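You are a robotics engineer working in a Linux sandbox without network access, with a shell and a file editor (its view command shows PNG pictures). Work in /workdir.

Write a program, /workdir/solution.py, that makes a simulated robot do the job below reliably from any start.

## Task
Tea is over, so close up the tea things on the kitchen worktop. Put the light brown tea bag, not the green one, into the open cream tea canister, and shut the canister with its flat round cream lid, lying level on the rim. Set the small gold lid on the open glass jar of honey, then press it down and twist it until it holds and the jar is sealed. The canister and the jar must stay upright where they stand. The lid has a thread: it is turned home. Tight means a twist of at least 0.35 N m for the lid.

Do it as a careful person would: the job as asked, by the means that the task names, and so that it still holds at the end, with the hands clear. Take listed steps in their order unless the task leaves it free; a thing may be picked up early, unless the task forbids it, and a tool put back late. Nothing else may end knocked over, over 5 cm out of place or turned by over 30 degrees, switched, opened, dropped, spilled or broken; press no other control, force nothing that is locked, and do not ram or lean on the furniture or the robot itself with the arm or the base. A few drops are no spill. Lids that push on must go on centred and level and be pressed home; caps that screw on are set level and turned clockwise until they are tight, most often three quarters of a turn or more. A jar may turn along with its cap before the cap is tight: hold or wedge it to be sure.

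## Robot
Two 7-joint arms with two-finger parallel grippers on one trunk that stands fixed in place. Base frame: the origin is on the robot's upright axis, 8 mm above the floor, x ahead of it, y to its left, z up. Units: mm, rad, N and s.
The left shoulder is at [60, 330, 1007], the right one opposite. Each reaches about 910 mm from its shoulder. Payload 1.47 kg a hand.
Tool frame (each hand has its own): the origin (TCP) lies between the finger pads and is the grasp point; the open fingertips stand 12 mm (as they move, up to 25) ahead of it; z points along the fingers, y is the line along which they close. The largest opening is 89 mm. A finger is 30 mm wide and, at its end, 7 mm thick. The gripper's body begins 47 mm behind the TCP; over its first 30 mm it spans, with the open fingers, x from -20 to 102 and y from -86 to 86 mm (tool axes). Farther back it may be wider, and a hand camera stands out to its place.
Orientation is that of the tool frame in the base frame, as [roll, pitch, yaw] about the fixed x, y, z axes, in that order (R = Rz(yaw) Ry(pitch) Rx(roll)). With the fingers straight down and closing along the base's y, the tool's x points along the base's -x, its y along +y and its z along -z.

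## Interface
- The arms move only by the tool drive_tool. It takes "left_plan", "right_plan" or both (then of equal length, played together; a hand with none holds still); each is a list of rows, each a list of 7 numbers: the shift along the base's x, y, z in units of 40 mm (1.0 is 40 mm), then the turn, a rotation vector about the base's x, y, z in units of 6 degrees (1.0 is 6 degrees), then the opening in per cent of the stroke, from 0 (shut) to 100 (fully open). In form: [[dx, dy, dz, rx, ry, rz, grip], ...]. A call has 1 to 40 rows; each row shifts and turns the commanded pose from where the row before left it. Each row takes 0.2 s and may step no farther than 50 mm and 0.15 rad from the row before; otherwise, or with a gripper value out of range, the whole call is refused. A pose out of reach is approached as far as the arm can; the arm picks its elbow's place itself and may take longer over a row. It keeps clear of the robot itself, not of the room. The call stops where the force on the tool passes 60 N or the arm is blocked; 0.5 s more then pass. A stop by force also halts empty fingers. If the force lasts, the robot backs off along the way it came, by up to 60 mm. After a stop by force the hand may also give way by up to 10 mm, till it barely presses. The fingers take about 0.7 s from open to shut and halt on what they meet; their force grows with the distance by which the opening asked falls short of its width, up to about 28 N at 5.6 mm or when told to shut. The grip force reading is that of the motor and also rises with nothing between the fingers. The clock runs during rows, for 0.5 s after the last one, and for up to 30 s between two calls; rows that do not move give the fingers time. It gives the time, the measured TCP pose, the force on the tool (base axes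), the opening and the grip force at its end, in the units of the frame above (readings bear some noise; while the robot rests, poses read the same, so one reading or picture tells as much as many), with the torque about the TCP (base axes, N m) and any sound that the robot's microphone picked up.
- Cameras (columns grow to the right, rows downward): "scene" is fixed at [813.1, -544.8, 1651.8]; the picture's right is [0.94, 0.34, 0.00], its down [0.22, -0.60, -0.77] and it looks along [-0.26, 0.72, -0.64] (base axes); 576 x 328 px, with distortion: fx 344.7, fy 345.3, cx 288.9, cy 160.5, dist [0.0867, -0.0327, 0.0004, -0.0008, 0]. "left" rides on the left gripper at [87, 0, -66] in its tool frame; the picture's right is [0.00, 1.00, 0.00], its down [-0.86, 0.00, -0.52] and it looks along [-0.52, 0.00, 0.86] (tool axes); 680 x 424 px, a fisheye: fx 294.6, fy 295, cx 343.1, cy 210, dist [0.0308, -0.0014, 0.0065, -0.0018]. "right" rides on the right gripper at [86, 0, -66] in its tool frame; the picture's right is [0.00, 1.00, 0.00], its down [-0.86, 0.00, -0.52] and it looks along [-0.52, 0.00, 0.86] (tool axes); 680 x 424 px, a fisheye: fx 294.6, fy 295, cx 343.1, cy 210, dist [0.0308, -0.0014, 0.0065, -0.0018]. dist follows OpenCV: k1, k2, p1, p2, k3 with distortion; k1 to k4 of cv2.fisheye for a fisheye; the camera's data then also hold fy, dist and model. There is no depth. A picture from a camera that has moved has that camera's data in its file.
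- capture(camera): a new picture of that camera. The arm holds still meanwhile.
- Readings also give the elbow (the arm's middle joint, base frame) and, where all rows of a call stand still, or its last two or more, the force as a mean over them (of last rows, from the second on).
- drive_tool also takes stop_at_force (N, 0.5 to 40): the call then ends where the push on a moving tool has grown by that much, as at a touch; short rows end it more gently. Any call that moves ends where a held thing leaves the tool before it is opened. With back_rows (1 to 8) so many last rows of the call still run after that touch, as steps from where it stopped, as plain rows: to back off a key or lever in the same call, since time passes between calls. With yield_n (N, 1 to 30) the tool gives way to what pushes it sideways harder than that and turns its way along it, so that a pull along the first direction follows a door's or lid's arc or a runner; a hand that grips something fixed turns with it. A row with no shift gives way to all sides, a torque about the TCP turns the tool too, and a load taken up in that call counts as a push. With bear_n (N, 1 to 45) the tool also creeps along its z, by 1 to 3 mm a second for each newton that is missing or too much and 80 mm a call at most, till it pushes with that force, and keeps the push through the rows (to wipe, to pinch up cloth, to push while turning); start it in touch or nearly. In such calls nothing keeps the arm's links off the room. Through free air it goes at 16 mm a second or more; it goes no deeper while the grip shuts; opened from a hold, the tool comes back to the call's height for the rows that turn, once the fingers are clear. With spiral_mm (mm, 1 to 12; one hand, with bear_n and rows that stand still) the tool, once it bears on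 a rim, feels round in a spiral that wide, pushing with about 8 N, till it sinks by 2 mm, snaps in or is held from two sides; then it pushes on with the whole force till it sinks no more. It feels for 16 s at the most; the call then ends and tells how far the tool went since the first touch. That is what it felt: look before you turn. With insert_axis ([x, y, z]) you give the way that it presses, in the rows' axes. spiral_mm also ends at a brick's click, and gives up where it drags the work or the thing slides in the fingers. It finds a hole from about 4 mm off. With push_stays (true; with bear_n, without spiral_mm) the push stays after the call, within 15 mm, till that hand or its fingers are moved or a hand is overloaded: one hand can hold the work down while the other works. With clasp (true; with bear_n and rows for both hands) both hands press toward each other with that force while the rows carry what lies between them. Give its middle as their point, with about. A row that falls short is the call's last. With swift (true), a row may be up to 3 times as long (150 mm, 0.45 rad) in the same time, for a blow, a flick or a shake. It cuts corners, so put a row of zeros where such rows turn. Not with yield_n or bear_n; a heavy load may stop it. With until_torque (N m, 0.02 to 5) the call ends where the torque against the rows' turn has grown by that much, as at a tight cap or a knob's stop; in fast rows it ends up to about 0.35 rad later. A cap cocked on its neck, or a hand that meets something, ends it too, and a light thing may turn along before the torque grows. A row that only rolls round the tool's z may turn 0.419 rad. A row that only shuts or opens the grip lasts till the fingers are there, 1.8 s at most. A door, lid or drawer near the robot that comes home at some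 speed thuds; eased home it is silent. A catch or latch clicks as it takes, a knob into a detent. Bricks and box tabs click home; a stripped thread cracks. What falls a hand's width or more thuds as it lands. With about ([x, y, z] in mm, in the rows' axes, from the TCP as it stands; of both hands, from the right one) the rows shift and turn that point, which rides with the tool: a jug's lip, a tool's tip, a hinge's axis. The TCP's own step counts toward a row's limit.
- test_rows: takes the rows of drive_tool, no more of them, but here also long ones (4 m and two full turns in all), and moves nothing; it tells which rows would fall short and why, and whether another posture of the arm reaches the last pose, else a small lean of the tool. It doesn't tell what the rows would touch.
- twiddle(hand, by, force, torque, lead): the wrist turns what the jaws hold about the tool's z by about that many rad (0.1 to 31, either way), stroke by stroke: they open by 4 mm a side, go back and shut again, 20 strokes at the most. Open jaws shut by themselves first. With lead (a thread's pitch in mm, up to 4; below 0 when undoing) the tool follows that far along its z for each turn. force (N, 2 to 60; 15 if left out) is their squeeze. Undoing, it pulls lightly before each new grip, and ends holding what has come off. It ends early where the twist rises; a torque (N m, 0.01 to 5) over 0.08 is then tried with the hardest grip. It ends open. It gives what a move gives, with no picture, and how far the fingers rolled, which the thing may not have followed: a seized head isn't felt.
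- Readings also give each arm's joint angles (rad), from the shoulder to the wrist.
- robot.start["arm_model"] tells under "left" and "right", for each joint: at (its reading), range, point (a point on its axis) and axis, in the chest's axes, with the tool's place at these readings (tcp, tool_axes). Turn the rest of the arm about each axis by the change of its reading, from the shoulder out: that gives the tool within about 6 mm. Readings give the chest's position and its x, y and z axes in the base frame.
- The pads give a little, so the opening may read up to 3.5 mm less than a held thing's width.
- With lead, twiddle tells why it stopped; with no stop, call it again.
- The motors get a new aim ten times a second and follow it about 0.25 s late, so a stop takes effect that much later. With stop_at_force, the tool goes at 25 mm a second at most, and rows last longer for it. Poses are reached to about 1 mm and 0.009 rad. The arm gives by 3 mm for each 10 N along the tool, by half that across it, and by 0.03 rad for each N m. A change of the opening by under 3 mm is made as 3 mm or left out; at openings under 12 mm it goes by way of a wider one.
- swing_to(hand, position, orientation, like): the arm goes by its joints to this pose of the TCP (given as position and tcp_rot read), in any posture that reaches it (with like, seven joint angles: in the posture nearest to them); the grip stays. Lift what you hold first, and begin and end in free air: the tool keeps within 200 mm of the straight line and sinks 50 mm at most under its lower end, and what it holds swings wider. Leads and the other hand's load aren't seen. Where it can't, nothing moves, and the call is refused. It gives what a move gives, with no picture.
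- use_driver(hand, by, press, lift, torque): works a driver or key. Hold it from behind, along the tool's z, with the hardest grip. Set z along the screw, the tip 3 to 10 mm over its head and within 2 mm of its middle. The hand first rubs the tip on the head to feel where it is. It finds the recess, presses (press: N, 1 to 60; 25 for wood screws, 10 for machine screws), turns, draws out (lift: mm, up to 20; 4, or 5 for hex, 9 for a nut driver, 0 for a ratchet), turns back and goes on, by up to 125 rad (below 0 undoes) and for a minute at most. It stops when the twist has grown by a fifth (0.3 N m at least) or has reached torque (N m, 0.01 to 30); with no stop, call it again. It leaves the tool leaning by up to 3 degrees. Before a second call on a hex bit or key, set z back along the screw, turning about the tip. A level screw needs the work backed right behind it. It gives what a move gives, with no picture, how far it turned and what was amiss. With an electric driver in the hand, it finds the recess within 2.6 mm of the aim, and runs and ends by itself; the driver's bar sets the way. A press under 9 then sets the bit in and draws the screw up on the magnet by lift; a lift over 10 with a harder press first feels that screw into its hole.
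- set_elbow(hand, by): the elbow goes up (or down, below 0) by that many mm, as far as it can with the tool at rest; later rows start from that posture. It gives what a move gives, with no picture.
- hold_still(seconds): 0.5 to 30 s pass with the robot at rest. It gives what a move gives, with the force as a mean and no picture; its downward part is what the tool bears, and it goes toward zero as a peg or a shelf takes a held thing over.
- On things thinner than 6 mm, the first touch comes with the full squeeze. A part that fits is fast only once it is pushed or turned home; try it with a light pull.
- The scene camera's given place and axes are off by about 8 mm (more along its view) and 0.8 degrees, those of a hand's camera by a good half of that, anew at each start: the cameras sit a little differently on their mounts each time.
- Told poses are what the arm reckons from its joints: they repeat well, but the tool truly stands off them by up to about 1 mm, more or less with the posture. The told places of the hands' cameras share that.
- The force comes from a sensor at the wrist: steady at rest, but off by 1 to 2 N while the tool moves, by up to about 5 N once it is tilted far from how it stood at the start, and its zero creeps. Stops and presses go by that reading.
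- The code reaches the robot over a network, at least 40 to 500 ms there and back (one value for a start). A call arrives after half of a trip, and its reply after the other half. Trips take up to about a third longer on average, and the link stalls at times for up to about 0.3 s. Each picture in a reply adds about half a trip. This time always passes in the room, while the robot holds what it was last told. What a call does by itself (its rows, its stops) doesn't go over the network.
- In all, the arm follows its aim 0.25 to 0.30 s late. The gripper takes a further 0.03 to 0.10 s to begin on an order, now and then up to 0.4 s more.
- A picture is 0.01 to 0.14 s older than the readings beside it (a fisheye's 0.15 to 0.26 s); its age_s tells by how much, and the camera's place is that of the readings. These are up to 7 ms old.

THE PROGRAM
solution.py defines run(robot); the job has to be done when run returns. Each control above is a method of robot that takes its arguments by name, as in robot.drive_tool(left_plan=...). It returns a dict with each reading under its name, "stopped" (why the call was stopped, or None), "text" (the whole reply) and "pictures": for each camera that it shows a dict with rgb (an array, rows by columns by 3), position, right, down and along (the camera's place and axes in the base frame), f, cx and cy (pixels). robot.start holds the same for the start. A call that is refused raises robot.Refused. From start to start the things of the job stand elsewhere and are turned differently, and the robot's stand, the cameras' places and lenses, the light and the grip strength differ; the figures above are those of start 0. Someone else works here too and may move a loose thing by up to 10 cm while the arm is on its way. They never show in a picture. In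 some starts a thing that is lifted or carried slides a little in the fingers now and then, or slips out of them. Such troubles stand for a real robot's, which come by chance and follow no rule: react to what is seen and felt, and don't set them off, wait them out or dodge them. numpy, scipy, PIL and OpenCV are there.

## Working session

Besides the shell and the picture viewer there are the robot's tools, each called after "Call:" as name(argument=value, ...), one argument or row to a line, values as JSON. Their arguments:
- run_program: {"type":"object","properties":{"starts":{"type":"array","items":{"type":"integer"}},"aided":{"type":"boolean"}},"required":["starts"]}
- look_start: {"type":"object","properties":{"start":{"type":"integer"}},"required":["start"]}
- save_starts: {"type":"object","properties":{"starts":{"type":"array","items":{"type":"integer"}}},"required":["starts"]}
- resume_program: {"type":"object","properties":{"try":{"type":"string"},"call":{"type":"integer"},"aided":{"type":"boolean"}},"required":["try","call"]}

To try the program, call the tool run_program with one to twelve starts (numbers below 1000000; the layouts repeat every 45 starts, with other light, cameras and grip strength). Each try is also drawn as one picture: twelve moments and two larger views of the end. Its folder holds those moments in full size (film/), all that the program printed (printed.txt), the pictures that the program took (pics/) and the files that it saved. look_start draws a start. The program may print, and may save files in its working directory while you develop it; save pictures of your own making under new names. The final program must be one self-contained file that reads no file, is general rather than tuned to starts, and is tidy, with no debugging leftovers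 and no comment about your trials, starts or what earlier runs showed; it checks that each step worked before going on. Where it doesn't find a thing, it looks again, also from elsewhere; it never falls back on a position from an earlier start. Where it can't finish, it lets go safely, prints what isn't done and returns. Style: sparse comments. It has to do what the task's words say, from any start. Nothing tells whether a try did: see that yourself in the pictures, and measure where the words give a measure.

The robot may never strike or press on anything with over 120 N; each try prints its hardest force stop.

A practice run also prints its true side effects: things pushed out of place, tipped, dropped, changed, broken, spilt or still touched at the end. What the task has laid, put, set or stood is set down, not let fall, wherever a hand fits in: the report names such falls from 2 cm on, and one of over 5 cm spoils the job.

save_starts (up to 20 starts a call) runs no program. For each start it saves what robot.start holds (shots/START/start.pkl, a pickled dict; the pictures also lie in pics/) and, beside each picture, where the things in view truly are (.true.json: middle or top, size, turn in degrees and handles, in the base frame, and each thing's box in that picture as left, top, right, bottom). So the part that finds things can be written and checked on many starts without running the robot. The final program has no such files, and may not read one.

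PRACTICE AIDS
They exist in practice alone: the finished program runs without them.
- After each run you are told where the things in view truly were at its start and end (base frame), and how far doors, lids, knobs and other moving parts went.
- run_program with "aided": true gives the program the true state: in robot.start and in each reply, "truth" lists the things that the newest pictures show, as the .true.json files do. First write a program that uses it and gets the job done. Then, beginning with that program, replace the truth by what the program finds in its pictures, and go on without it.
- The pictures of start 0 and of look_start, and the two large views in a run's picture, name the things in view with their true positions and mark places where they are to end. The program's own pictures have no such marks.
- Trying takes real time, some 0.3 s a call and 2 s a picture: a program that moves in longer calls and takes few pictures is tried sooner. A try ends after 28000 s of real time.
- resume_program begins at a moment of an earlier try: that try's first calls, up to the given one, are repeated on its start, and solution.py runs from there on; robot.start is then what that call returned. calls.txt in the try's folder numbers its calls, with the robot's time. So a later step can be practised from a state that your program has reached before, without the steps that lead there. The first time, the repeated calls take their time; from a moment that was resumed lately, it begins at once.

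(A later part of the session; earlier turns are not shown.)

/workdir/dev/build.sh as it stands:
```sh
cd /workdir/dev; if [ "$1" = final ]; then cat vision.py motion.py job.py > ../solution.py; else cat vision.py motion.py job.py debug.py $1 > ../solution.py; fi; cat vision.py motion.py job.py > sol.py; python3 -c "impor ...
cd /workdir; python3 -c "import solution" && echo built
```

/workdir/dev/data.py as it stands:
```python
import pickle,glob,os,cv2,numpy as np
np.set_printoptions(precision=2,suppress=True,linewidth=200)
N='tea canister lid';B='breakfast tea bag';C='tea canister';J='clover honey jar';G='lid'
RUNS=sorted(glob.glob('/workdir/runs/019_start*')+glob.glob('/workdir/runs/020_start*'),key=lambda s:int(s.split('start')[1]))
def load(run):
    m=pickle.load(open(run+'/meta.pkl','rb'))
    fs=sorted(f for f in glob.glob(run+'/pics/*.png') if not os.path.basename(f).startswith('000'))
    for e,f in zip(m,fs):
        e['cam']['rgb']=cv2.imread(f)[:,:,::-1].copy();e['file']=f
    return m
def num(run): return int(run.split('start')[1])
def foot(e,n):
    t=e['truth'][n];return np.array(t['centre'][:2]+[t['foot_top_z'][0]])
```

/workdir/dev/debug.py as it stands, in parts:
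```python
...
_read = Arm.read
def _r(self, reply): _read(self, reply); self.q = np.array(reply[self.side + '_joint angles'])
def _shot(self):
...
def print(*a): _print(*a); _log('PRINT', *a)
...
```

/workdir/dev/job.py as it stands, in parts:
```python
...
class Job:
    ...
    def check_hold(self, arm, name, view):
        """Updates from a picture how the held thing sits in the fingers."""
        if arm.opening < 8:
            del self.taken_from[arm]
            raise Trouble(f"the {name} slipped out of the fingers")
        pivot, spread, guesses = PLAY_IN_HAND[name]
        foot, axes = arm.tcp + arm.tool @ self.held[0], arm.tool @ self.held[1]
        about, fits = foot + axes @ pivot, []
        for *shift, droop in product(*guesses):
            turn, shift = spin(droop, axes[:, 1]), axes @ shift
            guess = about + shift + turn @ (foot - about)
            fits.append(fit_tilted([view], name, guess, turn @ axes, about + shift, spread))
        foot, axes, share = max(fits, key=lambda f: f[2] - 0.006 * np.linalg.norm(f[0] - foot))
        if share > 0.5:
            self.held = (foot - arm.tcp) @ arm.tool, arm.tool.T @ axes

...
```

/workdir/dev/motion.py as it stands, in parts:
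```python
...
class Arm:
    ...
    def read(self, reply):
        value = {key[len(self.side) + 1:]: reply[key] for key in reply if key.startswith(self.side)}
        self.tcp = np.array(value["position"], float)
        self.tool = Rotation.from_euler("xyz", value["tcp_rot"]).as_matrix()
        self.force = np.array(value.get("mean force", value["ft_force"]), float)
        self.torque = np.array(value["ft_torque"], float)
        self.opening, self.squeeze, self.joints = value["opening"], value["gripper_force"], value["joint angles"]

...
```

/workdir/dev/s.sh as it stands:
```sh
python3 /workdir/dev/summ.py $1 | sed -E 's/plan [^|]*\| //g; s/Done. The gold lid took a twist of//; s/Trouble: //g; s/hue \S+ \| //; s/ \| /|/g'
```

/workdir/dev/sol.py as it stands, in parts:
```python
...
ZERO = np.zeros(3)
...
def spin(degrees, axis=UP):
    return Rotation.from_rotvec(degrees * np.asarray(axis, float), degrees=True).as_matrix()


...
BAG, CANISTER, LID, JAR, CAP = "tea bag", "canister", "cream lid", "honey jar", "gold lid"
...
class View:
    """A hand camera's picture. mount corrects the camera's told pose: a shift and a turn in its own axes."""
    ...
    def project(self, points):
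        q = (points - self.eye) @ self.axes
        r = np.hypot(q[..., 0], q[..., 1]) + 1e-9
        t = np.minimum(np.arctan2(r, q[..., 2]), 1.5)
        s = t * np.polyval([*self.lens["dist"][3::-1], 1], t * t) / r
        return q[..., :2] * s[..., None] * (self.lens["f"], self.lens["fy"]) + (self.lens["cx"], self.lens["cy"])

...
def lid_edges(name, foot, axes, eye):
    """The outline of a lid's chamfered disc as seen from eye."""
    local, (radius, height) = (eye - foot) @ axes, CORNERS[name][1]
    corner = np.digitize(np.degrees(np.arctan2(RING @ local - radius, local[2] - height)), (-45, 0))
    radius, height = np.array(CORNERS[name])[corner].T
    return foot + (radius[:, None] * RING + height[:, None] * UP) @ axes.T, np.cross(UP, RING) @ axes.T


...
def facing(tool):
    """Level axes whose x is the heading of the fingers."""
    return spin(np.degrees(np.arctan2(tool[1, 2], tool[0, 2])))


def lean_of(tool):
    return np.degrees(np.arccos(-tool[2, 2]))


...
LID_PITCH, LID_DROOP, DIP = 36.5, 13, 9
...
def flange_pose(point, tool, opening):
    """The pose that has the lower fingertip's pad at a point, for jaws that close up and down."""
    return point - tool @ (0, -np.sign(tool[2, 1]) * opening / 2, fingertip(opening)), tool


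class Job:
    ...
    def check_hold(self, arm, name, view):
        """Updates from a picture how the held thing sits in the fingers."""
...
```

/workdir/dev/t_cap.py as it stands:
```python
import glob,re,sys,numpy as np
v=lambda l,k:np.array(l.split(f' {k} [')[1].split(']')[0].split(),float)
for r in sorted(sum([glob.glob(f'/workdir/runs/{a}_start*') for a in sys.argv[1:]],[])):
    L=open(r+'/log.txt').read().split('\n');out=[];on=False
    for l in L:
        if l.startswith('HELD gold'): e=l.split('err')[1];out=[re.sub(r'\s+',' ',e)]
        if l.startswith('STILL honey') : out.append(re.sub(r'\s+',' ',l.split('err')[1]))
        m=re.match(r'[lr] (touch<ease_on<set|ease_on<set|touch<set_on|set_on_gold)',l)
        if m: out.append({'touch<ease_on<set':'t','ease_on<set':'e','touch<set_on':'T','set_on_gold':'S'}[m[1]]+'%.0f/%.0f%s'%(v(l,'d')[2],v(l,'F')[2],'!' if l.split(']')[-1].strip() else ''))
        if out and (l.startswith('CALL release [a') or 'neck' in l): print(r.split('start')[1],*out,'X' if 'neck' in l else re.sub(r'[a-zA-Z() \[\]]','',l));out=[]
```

Call:
run_program(
  starts=[424,425,426,427,428,429,430,431,432,433,434,435],
)

```text
start 424: the program ran to its end; ended at 543 s after 285 calls; force stops 0; side effects: none; picture: runs/086_start424/film.png
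truly, at the start (base frame, mm): breakfast tea bag middle [603.0, 173.0, 914.0], turned 4.0 degrees; tea canister middle [731.0, 202.0, 978.0], turned 4.0 degrees; tea canister lid middle [623.0, 325.0, 923.0], turned 4.0 degrees; clover honey jar middle [586.0, -181.0, 967.0], turned -117.0 degrees
truly, at the end (base frame, mm): tea canister middle [738.0, 201.0, 978.0], turned 3.0 degrees; tea canister lid middle [738.0, 201.0, 1050.0], turned -8.0 degrees; clover honey jar middle [584.0, -182.0, 967.0], turned -116.0 degrees; lid middle [584.0, -182.0, 1019.0], turned 41.0 degrees
truly, parts that move: kettle lid turns from 0 (shut) to 82 (open) degrees: -0 at the start, -0 to -0 on the way, -0 at the end; cutlery unit right drawer slides from 0 (shut) to 417 (open) mm: 0 at the start, 0 to 0 on the way, 0 at the end
Done. The gold lid took a twist of 0.52 N m.

start 425: the program ran to its end; ended at 454 s after 280 calls; force stops 0; side effects: none; picture: runs/086_start425/film.png
truly, at the start (base frame, mm): breakfast tea bag middle [633.0, 57.0, 926.0], turned -6.0 degrees; tea canister middle [765.0, 64.0, 990.0], turned -6.0 degrees; tea canister lid middle [678.0, 203.0, 935.0], turned -6.0 degrees; clover honey jar middle [584.0, -185.0, 979.0], turned -139.0 degrees
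truly, at the end (base frame, mm): tea canister middle [769.0, 63.0, 990.0], turned -6.0 degrees; tea canister lid middle [769.0, 63.0, 1062.0], turned -16.0 degrees; clover honey jar middle [582.0, -184.0, 979.0], turned -141.0 degrees; lid middle [582.0, -184.0, 1031.0], turned 100.0 degrees
truly, parts that move: kettle lid turns from 0 (shut) to 82 (open) degrees: -0 at the start, -0 to -0 on the way, -0 at the end; cutlery unit right drawer slides from 0 (shut) to 417 (open) mm: 0 at the start, 0 to 0 on the way, 0 at the end
Done. The gold lid took a twist of 0.77 N m.

start 426: the program ran to its end; ended at 514 s after 310 calls; force stops 0; side effects: none; picture: runs/086_start426/film.png
truly, at the start (base frame, mm): breakfast tea bag middle [569.0, 130.0, 922.0], turned 124.0 degrees; tea canister middle [741.0, 160.0, 986.0], turned 6.0 degrees; tea canister lid middle [627.0, 278.0, 932.0], turned 6.0 degrees; clover honey jar middle [795.0, -92.0, 975.0], turned -79.0 degrees
truly, at the end (base frame, mm): tea canister middle [742.0, 160.0, 986.0], turned 7.0 degrees; tea canister lid middle [742.0, 160.0, 1059.0], turned -2.0 degrees; clover honey jar middle [793.0, -93.0, 975.0], turned -80.0 degrees
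truly, parts that move: kettle lid turns from 0 (shut) to 82 (open) degrees: -0 at the start, -0 to -0 on the way, -0 at the end; cutlery unit right drawer slides from 0 (shut) to 417 (open) mm: 0 at the start, 0 to 0 on the way, 0 at the end
Done. The gold lid took a twist of 0.60 N m.

start 427: the program ran to its end; ended at 596 s after 353 calls; force stops 0; side effects: none; picture: runs/086_start427/film.png
truly, at the start (base frame, mm): breakfast tea bag middle [709.0, 185.0, 918.0], turned -4.0 degrees; tea canister middle [840.0, 197.0, 982.0], turned -4.0 degrees; tea canister lid middle [749.0, 333.0, 927.0], turned -4.0 degrees; clover honey jar middle [724.0, -139.0, 971.0], turned -65.0 degrees
truly, at the end (base frame, mm): tea canister middle [847.0, 196.0, 982.0], turned -4.0 degrees; tea canister lid middle [847.0, 196.0, 1054.0], turned -14.0 degrees; clover honey jar middle [710.0, -142.0, 971.0], turned -67.0 degrees
truly, parts that move: kettle lid turns from 0 (shut) to 82 (open) degrees: -0 at the start, -0 to -0 on the way, -0 at the end; cutlery unit right drawer slides from 0 (shut) to 417 (open) mm: 0 at the start, 0 to 0 on the way, 0 at the end; cutlery unit left drawer slides from 0 (shut) to 417 (open) mm: 0 at the start, 0 to 0 on the way, 0 at the end
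Trouble: the gold lid does not go over the jar's neck
Done. The gold lid took a twist of 0.90 N m.

start 428: the program ran to its end; ended at 503 s after 312 calls; force stops 0; side effects: none; picture: runs/086_start428/film.png
truly, at the start (base frame, mm): breakfast tea bag middle [678.0, 266.0, 909.0], turned 6.0 degrees; tea canister middle [805.0, 299.0, 973.0], turned 6.0 degrees; tea canister lid middle [692.0, 418.0, 918.0], turned 6.0 degrees; clover honey jar middle [834.0, -41.0, 962.0], turned -38.0 degrees
truly, at the end (base frame, mm): tea canister middle [811.0, 301.0, 973.0], turned 6.0 degrees; tea canister lid middle [811.0, 301.0, 1045.0], turned -4.0 degrees; clover honey jar middle [830.0, -41.0, 962.0], turned -39.0 degrees
truly, parts that move: kettle lid turns from 0 (shut) to 82 (open) degrees: -0 at the start, -0 to -0 on the way, -0 at the end; cutlery unit right drawer slides from 0 (shut) to 417 (open) mm: 0 at the start, 0 to 0 on the way, 0 at the end; cutlery unit left drawer slides from 0 (shut) to 417 (open) mm: 0 at the start, 0 to 0 on the way, 0 at the end
Done. The gold lid took a twist of 0.80 N m.

start 429: the program ran to its end; ended at 501 s after 296 calls; force stops 0; side effects: none; picture: runs/086_start429/film.png
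truly, at the start (base frame, mm): breakfast tea bag middle [715.0, 214.0, 912.0], turned 7.0 degrees; tea canister middle [842.0, 249.0, 976.0], turned 7.0 degrees; tea canister lid middle [728.0, 366.0, 921.0], turned 7.0 degrees; clover honey jar middle [824.0, -81.0, 965.0], turned -32.0 degrees
truly, at the end (base frame, mm): tea canister middle [848.0, 248.0, 976.0], turned 5.0 degrees; tea canister lid middle [849.0, 248.0, 1048.0], turned -3.0 degrees; clover honey jar middle [820.0, -82.0, 965.0], turned -34.0 degrees
truly, parts that move: kettle lid turns from 0 (shut) to 82 (open) degrees: -0 at the start, -0 to -0 on the way, -0 at the end; cutlery unit right drawer slides from 0 (shut) to 417 (open) mm: 0 at the start, 0 to 0 on the way, 0 at the end
Done. The gold lid took a twist of 0.79 N m.

start 430: the program ran to its end; ended at 580 s after 278 calls; force stops 0; side effects: none; picture: runs/086_start430/film.png
truly, at the start (base frame, mm): breakfast tea bag middle [695.0, 104.0, 920.0], turned -3.0 degrees; tea canister middle [826.0, 118.0, 984.0], turned -3.0 degrees; tea canister lid middle [732.0, 253.0, 929.0], turned -3.0 degrees; clover honey jar middle [646.0, -119.0, 973.0], turned -84.0 degrees
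truly, at the end (base frame, mm): tea canister middle [832.0, 115.0, 984.0], turned -3.0 degrees; tea canister lid middle [832.0, 115.0, 1056.0], turned -12.0 degrees; clover honey jar middle [643.0, -120.0, 973.0], turned -87.0 degrees; lid middle [643.0, -120.0, 1025.0], turned 107.0 degrees
truly, parts that move: kettle lid turns from 0 (shut) to 82 (open) degrees: -0 at the start, -0 to -0 on the way, -0 at the end; cutlery unit right drawer slides from 0 (shut) to 417 (open) mm: 0 at the start, 0 to 0 on the way, 0 at the end; cutlery unit left drawer slides from 0 (shut) to 417 (open) mm: 0 at the start, 0 to 0 on the way, 0 at the end
Done. The gold lid took a twist of 0.63 N m.

start 431: the program ran to its end; ended at 474 s after 281 calls; force stops 0; side effects: none; picture: runs/086_start431/film.png
truly, at the start (base frame, mm): breakfast tea bag middle [568.0, 139.0, 924.0], turned -122.0 degrees; tea canister middle [743.0, 89.0, 988.0], turned -6.0 degrees; tea canister lid middle [658.0, 229.0, 933.0], turned -6.0 degrees; clover honey jar middle [557.0, -242.0, 977.0], turned -43.0 degrees; small glass board middle [681.0, 166.0, 918.0], turned -6.0 degrees
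truly, at the end (base frame, mm): tea canister middle [750.0, 91.0, 988.0], turned -6.0 degrees; tea canister lid middle [750.0, 91.0, 1060.0], turned -16.0 degrees; clover honey jar middle [555.0, -244.0, 977.0], turned -46.0 degrees; lid middle [555.0, -244.0, 1029.0], turned 41.0 degrees; large glass board middle [628.0, -321.0, 918.0], turned -6.0 degrees
truly, parts that move: kettle lid turns from 0 (shut) to 82 (open) degrees: -0 at the start, -0 to -0 on the way, -0 at the end; cutlery unit right drawer slides from 0 (shut) to 417 (open) mm: 0 at the start, 0 to 0 on the way, 0 at the end
Done. The gold lid took a twist of 0.53 N m.

start 432: the program ran to its end; ended at 533 s after 306 calls; force stops 0; side effects: none; picture: runs/086_start432/film.png
truly, at the start (base frame, mm): breakfast tea bag middle [691.0, -9.0, 926.0], turned -5.0 degrees; tea canister middle [823.0, -1.0, 990.0], turned -5.0 degrees; tea canister lid middle [735.0, 138.0, 935.0], turned -5.0 degrees; clover honey jar middle [664.0, -289.0, 979.0], turned -1.0 degrees
truly, at the end (base frame, mm): breakfast tea bag middle [825.0, 2.0, 930.0], turned 24.0 degrees; tea canister middle [828.0, 3.0, 990.0], turned -5.0 degrees; tea canister lid middle [828.0, 3.0, 1062.0], turned -17.0 degrees; clover honey jar middle [660.0, -290.0, 979.0], turned -3.0 degrees; lid middle [660.0, -290.0, 1031.0], turned 92.0 degrees
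truly, parts that move: kettle lid turns from 0 (shut) to 82 (open) degrees: -0 at the start, -0 to -0 on the way, -0 at the end; cutlery unit right drawer slides from 0 (shut) to 417 (open) mm: 0 at the start, 0 to 0 on the way, 0 at the end
Done. The gold lid took a twist of 0.61 N m.

start 433: the program ran to its end; ended at 495 s after 304 calls; force stops 0; side effects: none; picture: runs/086_start433/film.png
truly, at the start (base frame, mm): breakfast tea bag middle [578.0, 126.0, 916.0], turned 171.0 degrees; tea canister middle [766.0, 121.0, 980.0], turned 0.0 degrees; tea canister lid middle [665.0, 251.0, 926.0], turned 0.0 degrees; clover honey jar middle [598.0, -280.0, 969.0], turned -90.0 degrees
truly, at the end (base frame, mm): tea canister middle [770.0, 120.0, 980.0], turned 0.0 degrees; tea canister lid middle [770.0, 120.0, 1053.0], turned -9.0 degrees; clover honey jar middle [597.0, -279.0, 969.0], turned -88.0 degrees; lid middle [597.0, -279.0, 1022.0], turned 18.0 degrees
truly, parts that move: kettle lid turns from 0 (shut) to 82 (open) degrees: -0 at the start, -0 to -0 on the way, -0 at the end; cutlery unit right drawer slides from 0 (shut) to 417 (open) mm: 0 at the start, 0 to 0 on the way, 0 at the end; kettle switch turns from 0 (shut) to 14 (open) degrees: -0 at the start, -0 to -0 on the way, -0 at the end
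Done. The gold lid took a twist of 0.72 N m.

start 434: the program ran to its end; ended at 557 s after 279 calls; force stops 0; side effects: none; picture: runs/086_start434/film.png
truly, at the start (base frame, mm): breakfast tea bag middle [662.0, 125.0, 917.0], turned -2.0 degrees; tea canister middle [793.0, 139.0, 981.0], turned -2.0 degrees; tea canister lid middle [699.0, 273.0, 926.0], turned -2.0 degrees; clover honey jar middle [725.0, -200.0, 970.0], turned -53.0 degrees
truly, at the end (base frame, mm): tea canister middle [798.0, 139.0, 981.0], turned -3.0 degrees; tea canister lid middle [798.0, 139.0, 1053.0], turned -12.0 degrees; clover honey jar middle [724.0, -201.0, 970.0], turned -52.0 degrees
truly, parts that move: kettle lid turns from 0 (shut) to 82 (open) degrees: -0 at the start, -0 to -0 on the way, -0 at the end; cutlery unit right drawer slides from 0 (shut) to 417 (open) mm: 0 at the start, 0 to 0 on the way, 0 at the end; cutlery unit left drawer slides from 0 (shut) to 417 (open) mm: 0 at the start, 0 to 0 on the way, 0 at the end
Done. The gold lid took a twist of 0.59 N m.

start 435: the program ran to its end; ended at 479 s after 279 calls; force stops 0; side effects: none; picture: runs/086_start435/film.png
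truly, at the start (base frame, mm): breakfast tea bag middle [680.0, 115.0, 909.0], turned -7.0 degrees; tea canister middle [812.0, 119.0, 973.0], turned -7.0 degrees; tea canister lid middle [727.0, 260.0, 918.0], turned -7.0 degrees; clover honey jar middle [781.0, -200.0, 962.0], turned -61.0 degrees
truly, at the end (base frame, mm): tea canister middle [819.0, 115.0, 973.0], turned -7.0 degrees; tea canister lid middle [819.0, 115.0, 1045.0], turned -17.0 degrees; clover honey jar middle [779.0, -200.0, 962.0], turned -62.0 degrees
truly, parts that move: kettle lid turns from 0 (shut) to 82 (open) degrees: -0 at the start, -0 to -0 on the way, -0 at the end; cutlery unit right drawer slides from 0 (shut) to 417 (open) mm: 0 at the start, 0 to 0 on the way, 0 at the end; cutlery unit left drawer slides from 0 (shut) to 417 (open) mm: 0 at the start, 0 to 0 on the way, 0 at the end
Done. The gold lid took a twist of 0.78 N m.
```

```bash
cd /workdir/dev; sh s.sh 086 | sed -E 's/\[[0-9]+\]//g' | cut -c1-260; python3 t_cap.py 086 | grep -E "^427" | sed 's/\[nan nan nan\]//g'; grep -n "HELD gold" ../runs/086_start427/log.txt | cut -c1-90
```

```text
424: S!bag|lid T|[ 0. -0.1 -0.2]|cap T|s270:52|cap T|[0.8 0.8 0.6]| 0.52 N m.
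425: lid T|[0.9 0.6 0.6]|cap T|s270:77|cap T|[1. 0.9 1. ]| 0.77 N m.
426: lid T|[0.9 0.9 0.7]|cap T|s226:14|s271:18|s276:60|cap T|[0.7 0.5 0.6]| 0.60 N m.
427: lid T|[-0.4 -0.1 -0.2]|the gold lid does not go over the jar's neck|N!lid|cap F|cap T|s271:90|cap T|[-0.5 -0.6 -0.7]| 0.90 N m.
428: N!jar|lid T|[0.5 0.4 0.4]|cap T|s225:-31|s261:80|cap T|[-0.9 -1. -1.2]| 0.80 N m.
429: S!lid|lid T|[-0.2 -0.2 -0.1]|cap T|s220:-13|s260:79|cap T|[-0.3 -0.1 -0.1]| 0.79 N m.
430: lid T|[0.4 0.2 0.2]|cap T|s275:63|cap T|[-0.4 -0.4 -0.5]| 0.63 N m.
431: S!bag|H tea bag  s0.54 t0.1/None e(nan,nan,nan)|lid T|[-0.3 -0.2 -0.1]|cap T|s272:53|cap T|[0.2 0.3 0.2]| 0.53 N m.
432: lid T|[-0.6 -0.5 -0.6]|cap T|s249:18|s268:61|cap T|[ 0.1 -0.1 0.1]| 0.61 N m.
433: S!lid|S!lid|S!lid|lid T|[0.2 0.5 0.1]|cap T|s220:-30|s259:72|cap T|[0.4 0.6 0.3]| 0.72 N m.
434: lid T|[0.3 0.2 0.2]|cap T|s274:59|cap T|[-0.6 -0.6 -0.5]| 0.59 N m.
435: S!canister|lid T|[0.3 0.3 0.2]|cap T|s272:78|cap T|[0.3 0.2 0.3]| 0.78 N m.
427     t-1/2! t0/2! e1/1 e0/1 e0/2! T0/2! T0/2! S-3/9 X
427     t-14/2! t0/2! e1/1 e1/1 e-4/2 T-4/2! T0/3! -2.1,-0.3,-8.9
166:HELD gold lid [-10.6   0.1  11.6] from [-14.2   0.   21.8] share 0.78 tilt -0.1 None e
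172:HELD gold lid [-8.   0.   7.6] from [-10.6   0.1  11.6] share 0.73 tilt -0.1 None err 
244:HELD gold lid [-15.9  -0.1  21.1] from [-15.8  -0.   21.4] share 0.96 tilt 0.1 None er
```

```bash
cd /workdir/runs; for r in 086_start433; do n=$(grep -n "CALL make_stroke 165" $r/log.txt | cut -d: -f1); tail -n +$n $r/log.txt | awk '/CALL make_stroke 259/{print; exit} {print}' | sed -E 's/ q \[[^]]*\]//; s/ p \[[^]]*\]//; s/<g<screw\S*//; s/<tighten\S*//; s/ d \[[^]]*\]//; s/ +/ /g' | cut -c1-110; done
```

```text
CALL make_stroke 165:6
r move<screw F [0.6 0.1 0.4] Tz -0.01 op 68.0 G 0.2 
r screw F [ 0.8 -0.1 0.3] Tz -0.01 op 68.0 G 0.0 
r move<screw F [0.6 0.2 0.3] Tz -0.01 op 68.0 G 0.0 
r jaws<make_stroke F [0.6 0.1 0.6] Tz -0.01 op 56.8 G 27.6 
r press<make_stroke F [-0.5 0. 5.8] Tz 0.00 op 56.8 G 28.1 
r press<make_stroke F [-0.3 0.1 7. ] Tz 0.00 op 56.8 G 27.7 
r make_stroke F [-0.8 -1. 7.1] Tz 0.17 op 56.8 G 27.4 
r make_stroke F [0.6 0. 1. ] Tz -0.21 op 56.8 G 27.6 d): the torque grew by the amount asked; t
r make_stroke F [0.6 0.6 0.7] Tz -0.31 op 56.8 G 27.5 
r jaws<make_stroke F [0.7 0.2 0.4] Tz -0.01 op 68.0 G 0.0 
CALL make_stroke 220:-30
r move<screw F [0.7 0.1 0.1] Tz -0.02 op 68.0 G 0.1 
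r screw F [ 0.7 -0.1 0.2] Tz -0.01 op 68.0 G 0.1 
r move<screw F [ 0.7 -0.1 0.3] Tz 0.00 op 68.0 G 0.1 
r jaws<make_stroke F [ 0.7 -0. 0.4] Tz -0.04 op 57.5 G 27.9 
r press<make_stroke F [-0.2 0.1 5.8] Tz 0.02 op 57.5 G 27.7 
r press<make_stroke F [-0.3 -0.8 7. ] Tz 0.03 op 57.5 G 27.7 
r make_stroke F [ 0. -0.3 1.5] Tz -0.06 op 57.5 G 27.8 ): the torque grew by the amount asked; th
r make_stroke F [-0.1 -0.2 4.4] Tz 0.05 op 57.5 G 28.0 
r make_stroke F [-0.6 -1. 5.8] Tz 0.35 op 57.5 G 27.9 
r make_stroke F [ 0.4 -0.5 7. ] Tz 0.39 op 57.5 G 27.9 
r make_stroke F [ 0.2 -0.1 8.3] Tz 0.40 op 57.5 G 28.2 
r make_stroke F [ 0.9 -0.9 8.3] Tz 0.40 op 57.5 G 27.9 
r make_stroke F [ 0.7 -0.3 8.4] Tz 0.44 op 57.5 G 27.8 
r make_stroke F [ 0.6 -0.1 8.2] Tz 0.44 op 57.5 G 27.9 
r make_stroke F [ 0.8 -0.1 8.1] Tz 0.41 op 57.5 G 28.0 
r make_stroke F [ 0.9 -0.1 8.2] Tz 0.42 op 57.5 G 28.6 
r make_stroke F [-0.5 -0.4 8.6] Tz 0.42 op 58.0 G 28.2 
r make_stroke F [0.5 0.1 8.4] Tz 0.41 op 58.0 G 27.5 
r make_stroke F [ 0.8 -0. 8.4] Tz 0.44 op 58.0 G 28.1 
r make_stroke F [0.7 0.1 8.3] Tz 0.44 op 58.0 G 27.9 
r make_stroke F [ 0.7 -0.3 8.4] Tz 0.57 op 58.0 G 27.6 
r make_stroke F [ 0.8 -0.7 8. ] Tz 0.75 op 58.0 G 27.7 
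r make_stroke F [ 0.5 -0.7 8. ] Tz 0.72 op 58.0 G 27.5 
r unload<make_stroke F [ 2.2 -0.1 2.2] Tz 0.68 op 58.0 G 27.7 
r jaws<make_stroke F [1.1 0.1 0.7] Tz 0.00 op 68.0 G 0.0 
CALL make_stroke 259:72
```

Call:
run_program(
  starts=[436,437,438,439,440,441,442,443,444,451,460,467],
)

```text
start 436: the program ran to its end; ended at 647 s after 432 calls; force stops 0; side effects: none; picture: runs/087_start436/film.png
truly, at the start (base frame, mm): breakfast tea bag middle [722.0, 198.0, 917.0], turned 6.0 degrees; tea canister middle [849.0, 231.0, 981.0], turned 6.0 degrees; tea canister lid middle [737.0, 351.0, 927.0], turned 6.0 degrees; clover honey jar middle [897.0, -97.0, 970.0], turned -105.0 degrees
truly, at the end (base frame, mm): tea canister lid middle [854.0, 229.0, 1054.0], turned -5.0 degrees; clover honey jar middle [892.0, -97.0, 970.0], turned -106.0 degrees
truly, parts that move: kettle lid turns from 0 (shut) to 82 (open) degrees: -0 at the start, -0 to -0 on the way, -0 at the end; cutlery unit right drawer slides from 0 (shut) to 417 (open) mm: 0 at the start, 0 to 0 on the way, 0 at the end
Done. The gold lid took a twist of 0.67 N m.

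start 437: the program ran to its end; ended at 489 s after 279 calls; force stops 0; side effects: none; picture: runs/087_start437/film.png
truly, at the start (base frame, mm): breakfast tea bag middle [683.0, 225.0, 924.0], turned 3.0 degrees; tea canister middle [812.0, 251.0, 988.0], turned 3.0 degrees; tea canister lid middle [706.0, 376.0, 934.0], turned 3.0 degrees; clover honey jar middle [678.0, -95.0, 977.0], turned -146.0 degrees
truly, at the end (base frame, mm): tea canister middle [819.0, 248.0, 988.0], turned 3.0 degrees; tea canister lid middle [819.0, 248.0, 1061.0], turned -8.0 degrees; clover honey jar middle [677.0, -94.0, 977.0], turned -149.0 degrees
truly, parts that move: kettle lid turns from 0 (shut) to 82 (open) degrees: -0 at the start, -0 to -0 on the way, -0 at the end; cutlery unit right drawer slides from 0 (shut) to 417 (open) mm: 0 at the start, 0 to 0 on the way, 0 at the end; cutlery unit left drawer slides from 0 (shut) to 417 (open) mm: 0 at the start, 0 to 0 on the way, 0 at the end
Done. The gold lid took a twist of 0.63 N m.

start 438: the program ran to its end; ended at 709 s after 390 calls; force stops 0; side effects: none; picture: runs/087_start438/film.png
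truly, at the start (base frame, mm): breakfast tea bag middle [657.0, 200.0, 910.0], turned 5.0 degrees; tea canister middle [785.0, 231.0, 974.0], turned 5.0 degrees; tea canister lid middle [674.0, 352.0, 920.0], turned 5.0 degrees; clover honey jar middle [857.0, -121.0, 963.0], turned -94.0 degrees
truly, at the end (base frame, mm): tea canister middle [795.0, 230.0, 974.0], turned 4.0 degrees; tea canister lid middle [795.0, 230.0, 1047.0], turned -6.0 degrees; clover honey jar middle [853.0, -121.0, 963.0], turned -95.0 degrees
truly, parts that move: kettle lid turns from 0 (shut) to 82 (open) degrees: -0 at the start, -0 to -0 on the way, -0 at the end; cutlery unit right drawer slides from 0 (shut) to 417 (open) mm: 0 at the start, 0 to 0 on the way, 0 at the end
Done. The gold lid took a twist of 0.56 N m.

start 439: the program ran to its end; ended at 514 s after 292 calls; force stops 0; side effects: none; picture: runs/087_start439/film.png
truly, at the start (base frame, mm): breakfast tea bag middle [621.0, 138.0, 927.0], turned -35.0 degrees; tea canister middle [802.0, 174.0, 991.0], turned 6.0 degrees; tea canister lid middle [689.0, 292.0, 937.0], turned 6.0 degrees; clover honey jar middle [795.0, -145.0, 980.0], turned -30.0 degrees
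truly, at the end (base frame, mm): tea canister middle [808.0, 173.0, 991.0], turned 6.0 degrees; tea canister lid middle [808.0, 173.0, 1064.0], turned -2.0 degrees; clover honey jar middle [792.0, -145.0, 980.0], turned -31.0 degrees
truly, parts that move: kettle lid turns from 0 (shut) to 82 (open) degrees: -0 at the start, -0 to -0 on the way, -0 at the end; cutlery unit right drawer slides from 0 (shut) to 417 (open) mm: 0 at the start, 0 to 0 on the way, 0 at the end
Done. The gold lid took a twist of 0.55 N m.

start 440: the program ran to its end; ended at 502 s after 279 calls; force stops 0; side effects: none; picture: runs/087_start440/film.png
truly, at the start (base frame, mm): breakfast tea bag middle [626.0, 37.0, 913.0], turned -2.0 degrees; tea canister middle [756.0, 52.0, 977.0], turned -2.0 degrees; tea canister lid middle [661.0, 186.0, 923.0], turned -2.0 degrees; clover honey jar middle [752.0, -249.0, 966.0], turned -66.0 degrees
truly, at the end (base frame, mm): tea canister middle [762.0, 48.0, 977.0], turned -2.0 degrees; tea canister lid middle [762.0, 48.0, 1050.0], turned -11.0 degrees; clover honey jar middle [749.0, -247.0, 966.0], turned -67.0 degrees
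truly, parts that move: kettle lid turns from 0 (shut) to 82 (open) degrees: -0 at the start, -0 to -0 on the way, -0 at the end; cutlery unit right drawer slides from 0 (shut) to 417 (open) mm: 0 at the start, 0 to 0 on the way, 0 at the end
Done. The gold lid took a twist of 0.66 N m.

start 441: the program ran to its end; ended at 546 s after 311 calls; force stops 0; side effects: none; picture: runs/087_start441/film.png
truly, at the start (base frame, mm): breakfast tea bag middle [709.0, 238.0, 927.0], turned 1.0 degrees; tea canister middle [839.0, 261.0, 991.0], turned 1.0 degrees; tea canister lid middle [736.0, 389.0, 937.0], turned 1.0 degrees; clover honey jar middle [683.0, -4.0, 980.0], turned -113.0 degrees
truly, at the end (base frame, mm): tea canister middle [844.0, 260.0, 991.0], turned 1.0 degrees; tea canister lid middle [844.0, 260.0, 1064.0], turned -9.0 degrees; clover honey jar middle [682.0, -4.0, 980.0], turned -113.0 degrees
truly, parts that move: kettle lid turns from 0 (shut) to 82 (open) degrees: -0 at the start, -0 to -0 on the way, -0 at the end; cutlery unit right drawer slides from 0 (shut) to 417 (open) mm: 0 at the start, 0 to 0 on the way, 0 at the end; cutlery unit left drawer slides from 0 (shut) to 417 (open) mm: 0 at the start, 0 to 0 on the way, 0 at the end
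Done. The gold lid took a twist of 0.59 N m.

start 442: the program ran to its end; ended at 634 s after 327 calls; force stops 0; side effects: none; picture: runs/087_start442/film.png
truly, at the start (base frame, mm): breakfast tea bag middle [577.0, -369.0, 919.0], turned -47.0 degrees; tea canister middle [681.0, -450.0, 983.0], turned -47.0 degrees; tea canister lid middle [708.0, -288.0, 928.0], turned -47.0 degrees; clover honey jar middle [496.0, -667.0, 972.0], turned -79.0 degrees
truly, at the end (base frame, mm): breakfast tea bag middle [672.0, -451.0, 923.0], turned -11.0 degrees; tea canister middle [676.0, -451.0, 983.0], turned -47.0 degrees; tea canister lid middle [676.0, -451.0, 1056.0], turned -56.0 degrees; clover honey jar middle [499.0, -671.0, 972.0], turned -73.0 degrees; lid middle [499.0, -671.0, 1024.0], turned 70.0 degrees
truly, parts that move: front right ring knob turns from 0 (shut) to 165 (open) degrees: 0 at the start, 0 to 0 on the way, 0 at the end; top oven dial turns from 0 (shut) to 200 (open) degrees: 0 at the start, 0 to 0 on the way, 0 at the end; dial turns from 0 (shut) to 355 (open) degrees: 0 at the start, 0 to 0 on the way, 0 at the end; kettle lid turns from 0 (shut) to 82 (open) degrees: -0 at the start, -0 to -0 on the way, -0 at the end; cutlery unit right drawer slides from 0 (shut) to 417 (open) mm: 0 at the start, 0 to 0 on the way, 0 at the end
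Done. The gold lid took a twist of 0.57 N m.

start 443: the program ran to its end; ended at 473 s after 273 calls; force stops 0; side effects: none; picture: runs/087_start443/film.png
truly, at the start (base frame, mm): breakfast tea bag middle [591.0, 180.0, 924.0], turned 4.0 degrees; tea canister middle [720.0, 209.0, 988.0], turned 4.0 degrees; tea canister lid middle [610.0, 332.0, 933.0], turned 4.0 degrees; clover honey jar middle [647.0, -111.0, 977.0], turned -96.0 degrees
truly, at the end (base frame, mm): tea canister middle [725.0, 210.0, 988.0], turned 4.0 degrees; tea canister lid middle [725.0, 210.0, 1060.0], turned -6.0 degrees; clover honey jar middle [646.0, -110.0, 977.0], turned -95.0 degrees; small glass board middle [645.0, 274.0, 918.0], turned 4.0 degrees; lid middle [646.0, -110.0, 1029.0], turned 106.0 degrees
truly, parts that move: kettle lid turns from 0 (shut) to 82 (open) degrees: -0 at the start, -0 to -0 on the way, -0 at the end; cutlery unit right drawer slides from 0 (shut) to 417 (open) mm: 0 at the start, 0 to 0 on the way, 0 at the end
Done. The gold lid took a twist of 0.54 N m.

start 444: the program ran to its end; ended at 573 s after 313 calls; force stops 0; side effects: none; picture: runs/087_start444/film.png
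truly, at the start (base frame, mm): breakfast tea bag middle [671.0, 145.0, 912.0], turned -2.0 degrees; tea canister middle [802.0, 161.0, 976.0], turned -2.0 degrees; tea canister lid middle [706.0, 294.0, 922.0], turned -2.0 degrees; clover honey jar middle [672.0, -184.0, 965.0], turned -75.0 degrees
truly, at the end (base frame, mm): tea canister middle [786.0, 165.0, 976.0], turned -3.0 degrees; tea canister lid middle [786.0, 165.0, 1049.0], turned -14.0 degrees; clover honey jar middle [670.0, -183.0, 965.0], turned -78.0 degrees; lid middle [670.0, -183.0, 1018.0], turned 48.0 degrees
truly, parts that move: kettle lid turns from 0 (shut) to 82 (open) degrees: -0 at the start, -0 to -0 on the way, -0 at the end; cutlery unit right drawer slides from 0 (shut) to 417 (open) mm: 0 at the start, 0 to 0 on the way, 0 at the end; cutlery unit left drawer slides from 0 (shut) to 417 (open) mm: 0 at the start, 0 to 0 on the way, 0 at the end; kettle switch turns from 0 (shut) to 14 (open) degrees: -0 at the start, -0 to -0 on the way, -0 at the end
Done. The gold lid took a twist of 0.54 N m.

start 451: the program ran to its end; ended at 525 s after 287 calls; force stops 0; side effects: none; picture: runs/087_start451/film.png
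truly, at the start (base frame, mm): breakfast tea bag middle [615.0, -384.0, 914.0], turned -50.0 degrees; tea canister middle [715.0, -470.0, 978.0], turned -50.0 degrees; tea canister lid middle [750.0, -310.0, 924.0], turned -50.0 degrees; clover honey jar middle [504.0, -610.0, 967.0], turned 160.0 degrees
truly, at the end (base frame, mm): breakfast tea bag middle [720.0, -472.0, 918.0], turned -12.0 degrees; tea canister middle [721.0, -472.0, 978.0], turned -50.0 degrees; tea canister lid middle [721.0, -472.0, 1051.0], turned -63.0 degrees; clover honey jar middle [502.0, -611.0, 967.0], turned 150.0 degrees; lid middle [502.0, -611.0, 1020.0], turned 47.0 degrees
truly, parts that move: front right ring knob turns from 0 (shut) to 165 (open) degrees: 0 at the start, 0 to 0 on the way, 0 at the end; back right ring knob turns from 0 (shut) to 165 (open) degrees: 0 at the start, 0 to 0 on the way, 0 at the end; top oven dial turns from 0 (shut) to 200 (open) degrees: 0 at the start, 0 to 0 on the way, 0 at the end; kettle lid turns from 0 (shut) to 82 (open) degrees: -0 at the start, -0 to -0 on the way, -0 at the end; cutlery unit right drawer slides from 0 (shut) to 417 (open) mm: 0 at the start, 0 to 0 on the way, 0 at the end; cutlery unit left drawer slides from 0 (shut) to 417 (open) mm: 0 at the start, 0 to 0 on the way, 0 at the end
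Done. The gold lid took a twist of 0.53 N m.

start 460: the program ran to its end; ended at 506 s after 322 calls; force stops 0; side effects: none; picture: runs/087_start460/film.png
truly, at the start (base frame, mm): breakfast tea bag middle [672.0, 112.0, 924.0], turned -5.0 degrees; tea canister middle [804.0, 120.0, 988.0], turned -5.0 degrees; tea canister lid middle [716.0, 259.0, 933.0], turned -5.0 degrees; clover honey jar middle [723.0, -118.0, 977.0], turned -72.0 degrees
truly, at the end (base frame, mm): tea canister middle [807.0, 118.0, 988.0], turned -7.0 degrees; tea canister lid middle [807.0, 118.0, 1060.0], turned -16.0 degrees; clover honey jar middle [720.0, -117.0, 977.0], turned -71.0 degrees
truly, parts that move: kettle lid turns from 0 (shut) to 82 (open) degrees: -0 at the start, -0 to -0 on the way, -0 at the end; cutlery unit right drawer slides from 0 (shut) to 417 (open) mm: 0 at the start, 0 to 0 on the way, 0 at the end; cutlery unit left drawer slides from 0 (shut) to 417 (open) mm: 0 at the start, 0 to 0 on the way, 0 at the end
Done. The gold lid took a twist of 0.55 N m.

start 467: the program ran to its end; ended at 537 s after 276 calls; force stops 0; side effects: none; picture: runs/087_start467/film.png
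truly, at the start (base frame, mm): breakfast tea bag middle [674.0, 247.0, 927.0], turned 3.0 degrees; tea canister middle [802.0, 273.0, 991.0], turned 3.0 degrees; tea canister lid middle [696.0, 398.0, 936.0], turned 3.0 degrees; clover honey jar middle [651.0, -131.0, 980.0], turned -62.0 degrees
truly, at the end (base frame, mm): tea canister middle [808.0, 271.0, 991.0], turned 2.0 degrees; tea canister lid middle [808.0, 271.0, 1063.0], turned -8.0 degrees; clover honey jar middle [646.0, -132.0, 980.0], turned -64.0 degrees; lid middle [646.0, -132.0, 1032.0], turned 30.0 degrees; small glass board middle [729.0, 340.0, 921.0], turned 3.0 degrees
truly, parts that move: kettle lid turns from 0 (shut) to 82 (open) degrees: -0 at the start, -0 to -0 on the way, -0 at the end; cutlery unit right drawer slides from 0 (shut) to 417 (open) mm: 0 at the start, 0 to 0 on the way, 0 at the end; cutlery unit left drawer slides from 0 (shut) to 417 (open) mm: 0 at the start, 0 to 0 on the way, 0 at the end
Done. The gold lid took a twist of 0.57 N m.
```

```bash
cd /workdir/dev; sh s.sh 087 | sed -E 's/\[[0-9]+\]//g; s/ e\(nan,nan,nan\)//g' | cut -c1-240; sh build.sh final; cp ../solution.py final_v88.py; python3 -m pyflakes ../solution.py 2>&1 | head; grep -n -E "pickle|open\(|truth|_log" ../solution.py; grep -n "#" ../solution.py | cut -c1-150; wc -l ../solution.py
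```

```text
436: lid T|[0.3 0.1 0.3]|cap T|s260:67|cap T|[-1. -0.9 -1.2]| 0.67 N m.
437: lid T|[1.1 1. 0.9]|cap T|s219:22|s274:63|cap T|[1. 1.1 1.1]| 0.63 N m.
438: S!bag|S!canister|lid T|[0. 0.1 0.1]|cap T|s224:14|s249:42|s267:56|cap T|[-0.2 -0.6 -0.5]| 0.56 N m.
439: lid T|[0.5 0.4 0.3]|cap T|s262:55|cap T|[-0.4 -0.4 -0.2]| 0.55 N m.
440: lid T|[0.3 0.5 0.4]|cap T|s274:66|cap T|[0.9 1. 0.9]| 0.66 N m.
441: N!jar|lid T|[1.5 1.5 1.3]|cap T|s254:37|s273:59|cap T|[-0.3 -0.1 -0.4]| 0.59 N m.
442: N!lid|H cream li s0.36 t13.0/None|H cream li s0.41 t8.9/None|lid T|[1. 7.5 5.8]|lid T|[1. 0.8 0.9]|cap T|s220:5|cap T|w13.5:57|cap T|[0.3 0.2 0.1]| 0.57 N m.
443: lid T|[0.9 0.9 1. ]|cap T|s268:54|cap T|[1.1 1. 1.1]| 0.54 N m.
444: S!bag|H tea bag  s0.53 t-2.2/None|S!canister|lid T|[0.4 0.4 0.4]|cap T|s271:49|s276:54|cap T|[1.6 1.3 1.6]| 0.54 N m.
451: N!lid|lid T|[1.1 0.8 0.8]|cap T|s220:9|cap T|w13.5:53|cap T|[-1.4 -1.4 -1.3]| 0.53 N m.
460: S!bag|lid T|[0.3 0.3 0.3]|cap T|s252:38|s265:55|cap T|[0.8 0.6 0.9]| 0.55 N m.
467: lid T|[0.2 0.4 0.2]|cap T|s274:57|cap T|[0.4 0.4 0.5]| 0.57 N m.
built
python3.13: No module named pyflakes
44:SIZE = {BAG: (32, 7), CANISTER: (50, 135), LID: (50, 26), JAR: (34, 113), CAP: (29, 15)}  # radius, height
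49:# Outline, its outward normals, its height over the foot, and 1 if brighter inside, -1 if darker, 0 if either.
57:CORNERS = {LID: [(46, 26), (49.7, 22), (49.8, 11.3)], CAP: [(27, 15), (28.7, 13), (29, 0)]}  # radius, height
61:# Silhouette edges of a finger, from the middle of its pad's front edge.
71:# ---------------------------------------------------------------- seeing
258:    if name in CORNERS:  # the gold lid mirrors the hand, so it may be darker than what lies around it
319:# ---------------------------------------------------------------- moving
481:# ---------------------------------------------------------------- the job
483:TIGHT, FIRM = 0.35, 0.5  # N m: the twist that the gold lid needs, and that which it is given
484:LID_SEAT, CAP_SEAT = 127, 101  # height of a lid's foot over its vessel's when it is home
486:LOOKOUTS = (0, 30), (-45, 30), (-20, 55), (-65, 45), (35, 40)  # heading and lean
488:# How a held thing can shift: its pivot, the spread of its shifts and tilts, and guesses (forward, across, up, droop).
513:        self.held = None  # the held thing's foot and axes in the tool frame
514:        self.taken_from = {}  # for an arm that holds something: its pose and opening at the pick
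515:        self.flange_openings = cycle((25.5, 25.5, 27.5))  # jaws with far to go may flick the cream lid away
565:    # ---- finding things
650:    # ---- choosing and making grips
728:    # ---- carrying
805:    # ---- tea bag
840:    # ---- cream lid
853:            if abs(arm.opening - opening) < 0.6:  # else the lid has sagged since the last picture
924:    # ---- gold lid
994:            if apart(tcp, self.foot[JAR]) > 20:  # mere fingertips squeeze the jar away unless its lid is held
1027:                if twist > TIGHT:  # the pads may slip before the twist is firm
1091:            if strain[2] > 25:  # the finger runs off a lid that is still loose
1094:        for _ in range(3):  # the cant and the push have to ease together, or the jar tips
1122 ../solution.py
```

```bash
cd /workdir/dev; cat > t_442.py <<'EOF'
from sol import *
import sol
from data import load
m=load('/workdir/runs/087_start442')
ims=[]
class A: pass
E=sol.edges; FT=sol.fit_tilted
for i,e in enumerate(m):
    if e['tag'].startswith('look<pinch_lid') or e['tag'].startswith('look<bring<lift'):
        v=View(e['cam'],e['p'],e['R'],e['opening'],e['mount']); im=e['cam']['rgb'].copy()
        for col,sg in (((255,0,0),1),((0,0,255),0)):
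            sol.edges=lambda *a:(*E(*a)[:2],E(*a)[2]*sg)
            j=Job.__new__(Job);j.taken_from={};a=A();a.tcp,a.tool,a.opening=e['p'],e['R'],e['opening']
            axes=facing(a.tool)@spin(LID_DROOP+(90-lean_of(a.tool))-LID_PITCH,(0,1,0));j.held=(axes@(44,0,-8)-flange_pose(ZERO,a.tool,a.opening)[0])@a.tool,a.tool.T@axes
            sh=[]
            def ft(*x):
                r=FT(*x);sh.append(r[2]);return r[0],r[1],r[2]+1
            sol.fit_tilted=ft; j.check_hold(a,LID,v); ax=a.tool@j.held[1]
            print(i,sg,e['opening'],'%.2f'%max(sh),j.held[0],'%.1f'%np.degrees(np.arcsin(-ax[2,0])))
            for p in v.project(lid_edges(LID,a.tcp+a.tool@j.held[0],ax,v.eye)[0])[::2]: cv2.circle(im,tuple(int(round(x)) for x in p),1,col,-1)
        ims.append(cv2.resize(im[90:350,220:480],None,fx=1.6,fy=1.6))
cv2.imwrite('/workdir/pics/a442.png',np.hstack(ims)[:,:,::-1])
EOF
python3 t_442.py
```

```text
22 1 22.9 0.37 [ 0.11  8.51 63.99] -1.1
22 0 22.9 0.67 [ 0.69  8.34 64.51] -0.4
23 1 22.9 0.40 [ 0.45  8.2  64.3 ] -4.9
23 0 22.9 0.88 [-0.47  8.88 65.1 ] -4.0
```

View /workdir/pics/a442.png

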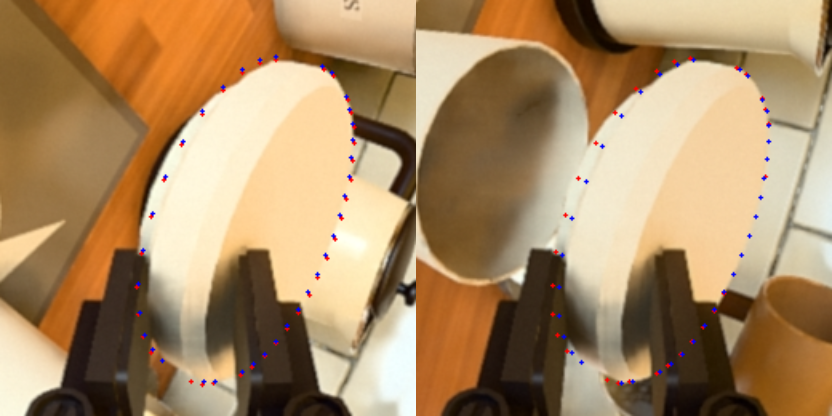

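```bash
cd /workdir/dev; python3 - <<'EOF'
s=open('job.py').read()
assert s.count("        if share > 0.5:\n")==1
s=s.replace("        if share > 0.5:\n","        if share > (0.3 if name == LID else 0.5):\n")
open('job.py','w').write(s)
m=open('motion.py').read()
print('squeeze' , s.count('.squeeze'), m.count('.squeeze'))
m=m.replace('''self.opening, self.squeeze, self.joints = value["opening"], value["gripper_force"], value["joint angles"]''','''self.opening, self.joints = value["opening"], value["joint angles"]''')
open('motion.py','w').write(m)
d=open('debug.py').read()
d=d.replace("def _r(self, reply): _read(self, reply);","def _r(self, reply): _read(self, reply); self.squeeze = reply[self.side + '_gripper_force'];")
open('debug.py','w').write(d)
EOF
sh build.sh final; cp ../solution.py final_v88.py; python3 - <<'EOF'
import ast,re
src=open('/workdir/solution.py').read();t=ast.parse(src)
names=[n.name for n in ast.walk(t) if isinstance(n,(ast.FunctionDef,ast.ClassDef))]
names+=[x.id for n in t.body if isinstance(n,ast.Assign) for tg in n.targets for x in ast.walk(tg) if isinstance(x,ast.Name)]
names+=[a.asname or a.name for n in t.body if isinstance(n,(ast.Import,ast.ImportFrom)) for a in n.names]
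print('unused:',[n for n in set(names) if len(re.findall(r'\b'+n+r'\b',src))<2])
for f in ast.walk(t):
    if isinstance(f,ast.FunctionDef):
        st={x.id for x in ast.walk(f) if isinstance(x,ast.Name) and isinstance(x.ctx,ast.Store)}|{a.arg for a in f.args.args}
        ld={x.id for x in ast.walk(f) if isinstance(x,ast.Name) and isinstance(x.ctx,ast.Load)}
        if st-ld-{'_','self'}: print(f.name,st-ld-{'_','self'})
EOF
```

```text
squeeze 0 1
built
unused: ['run']
```

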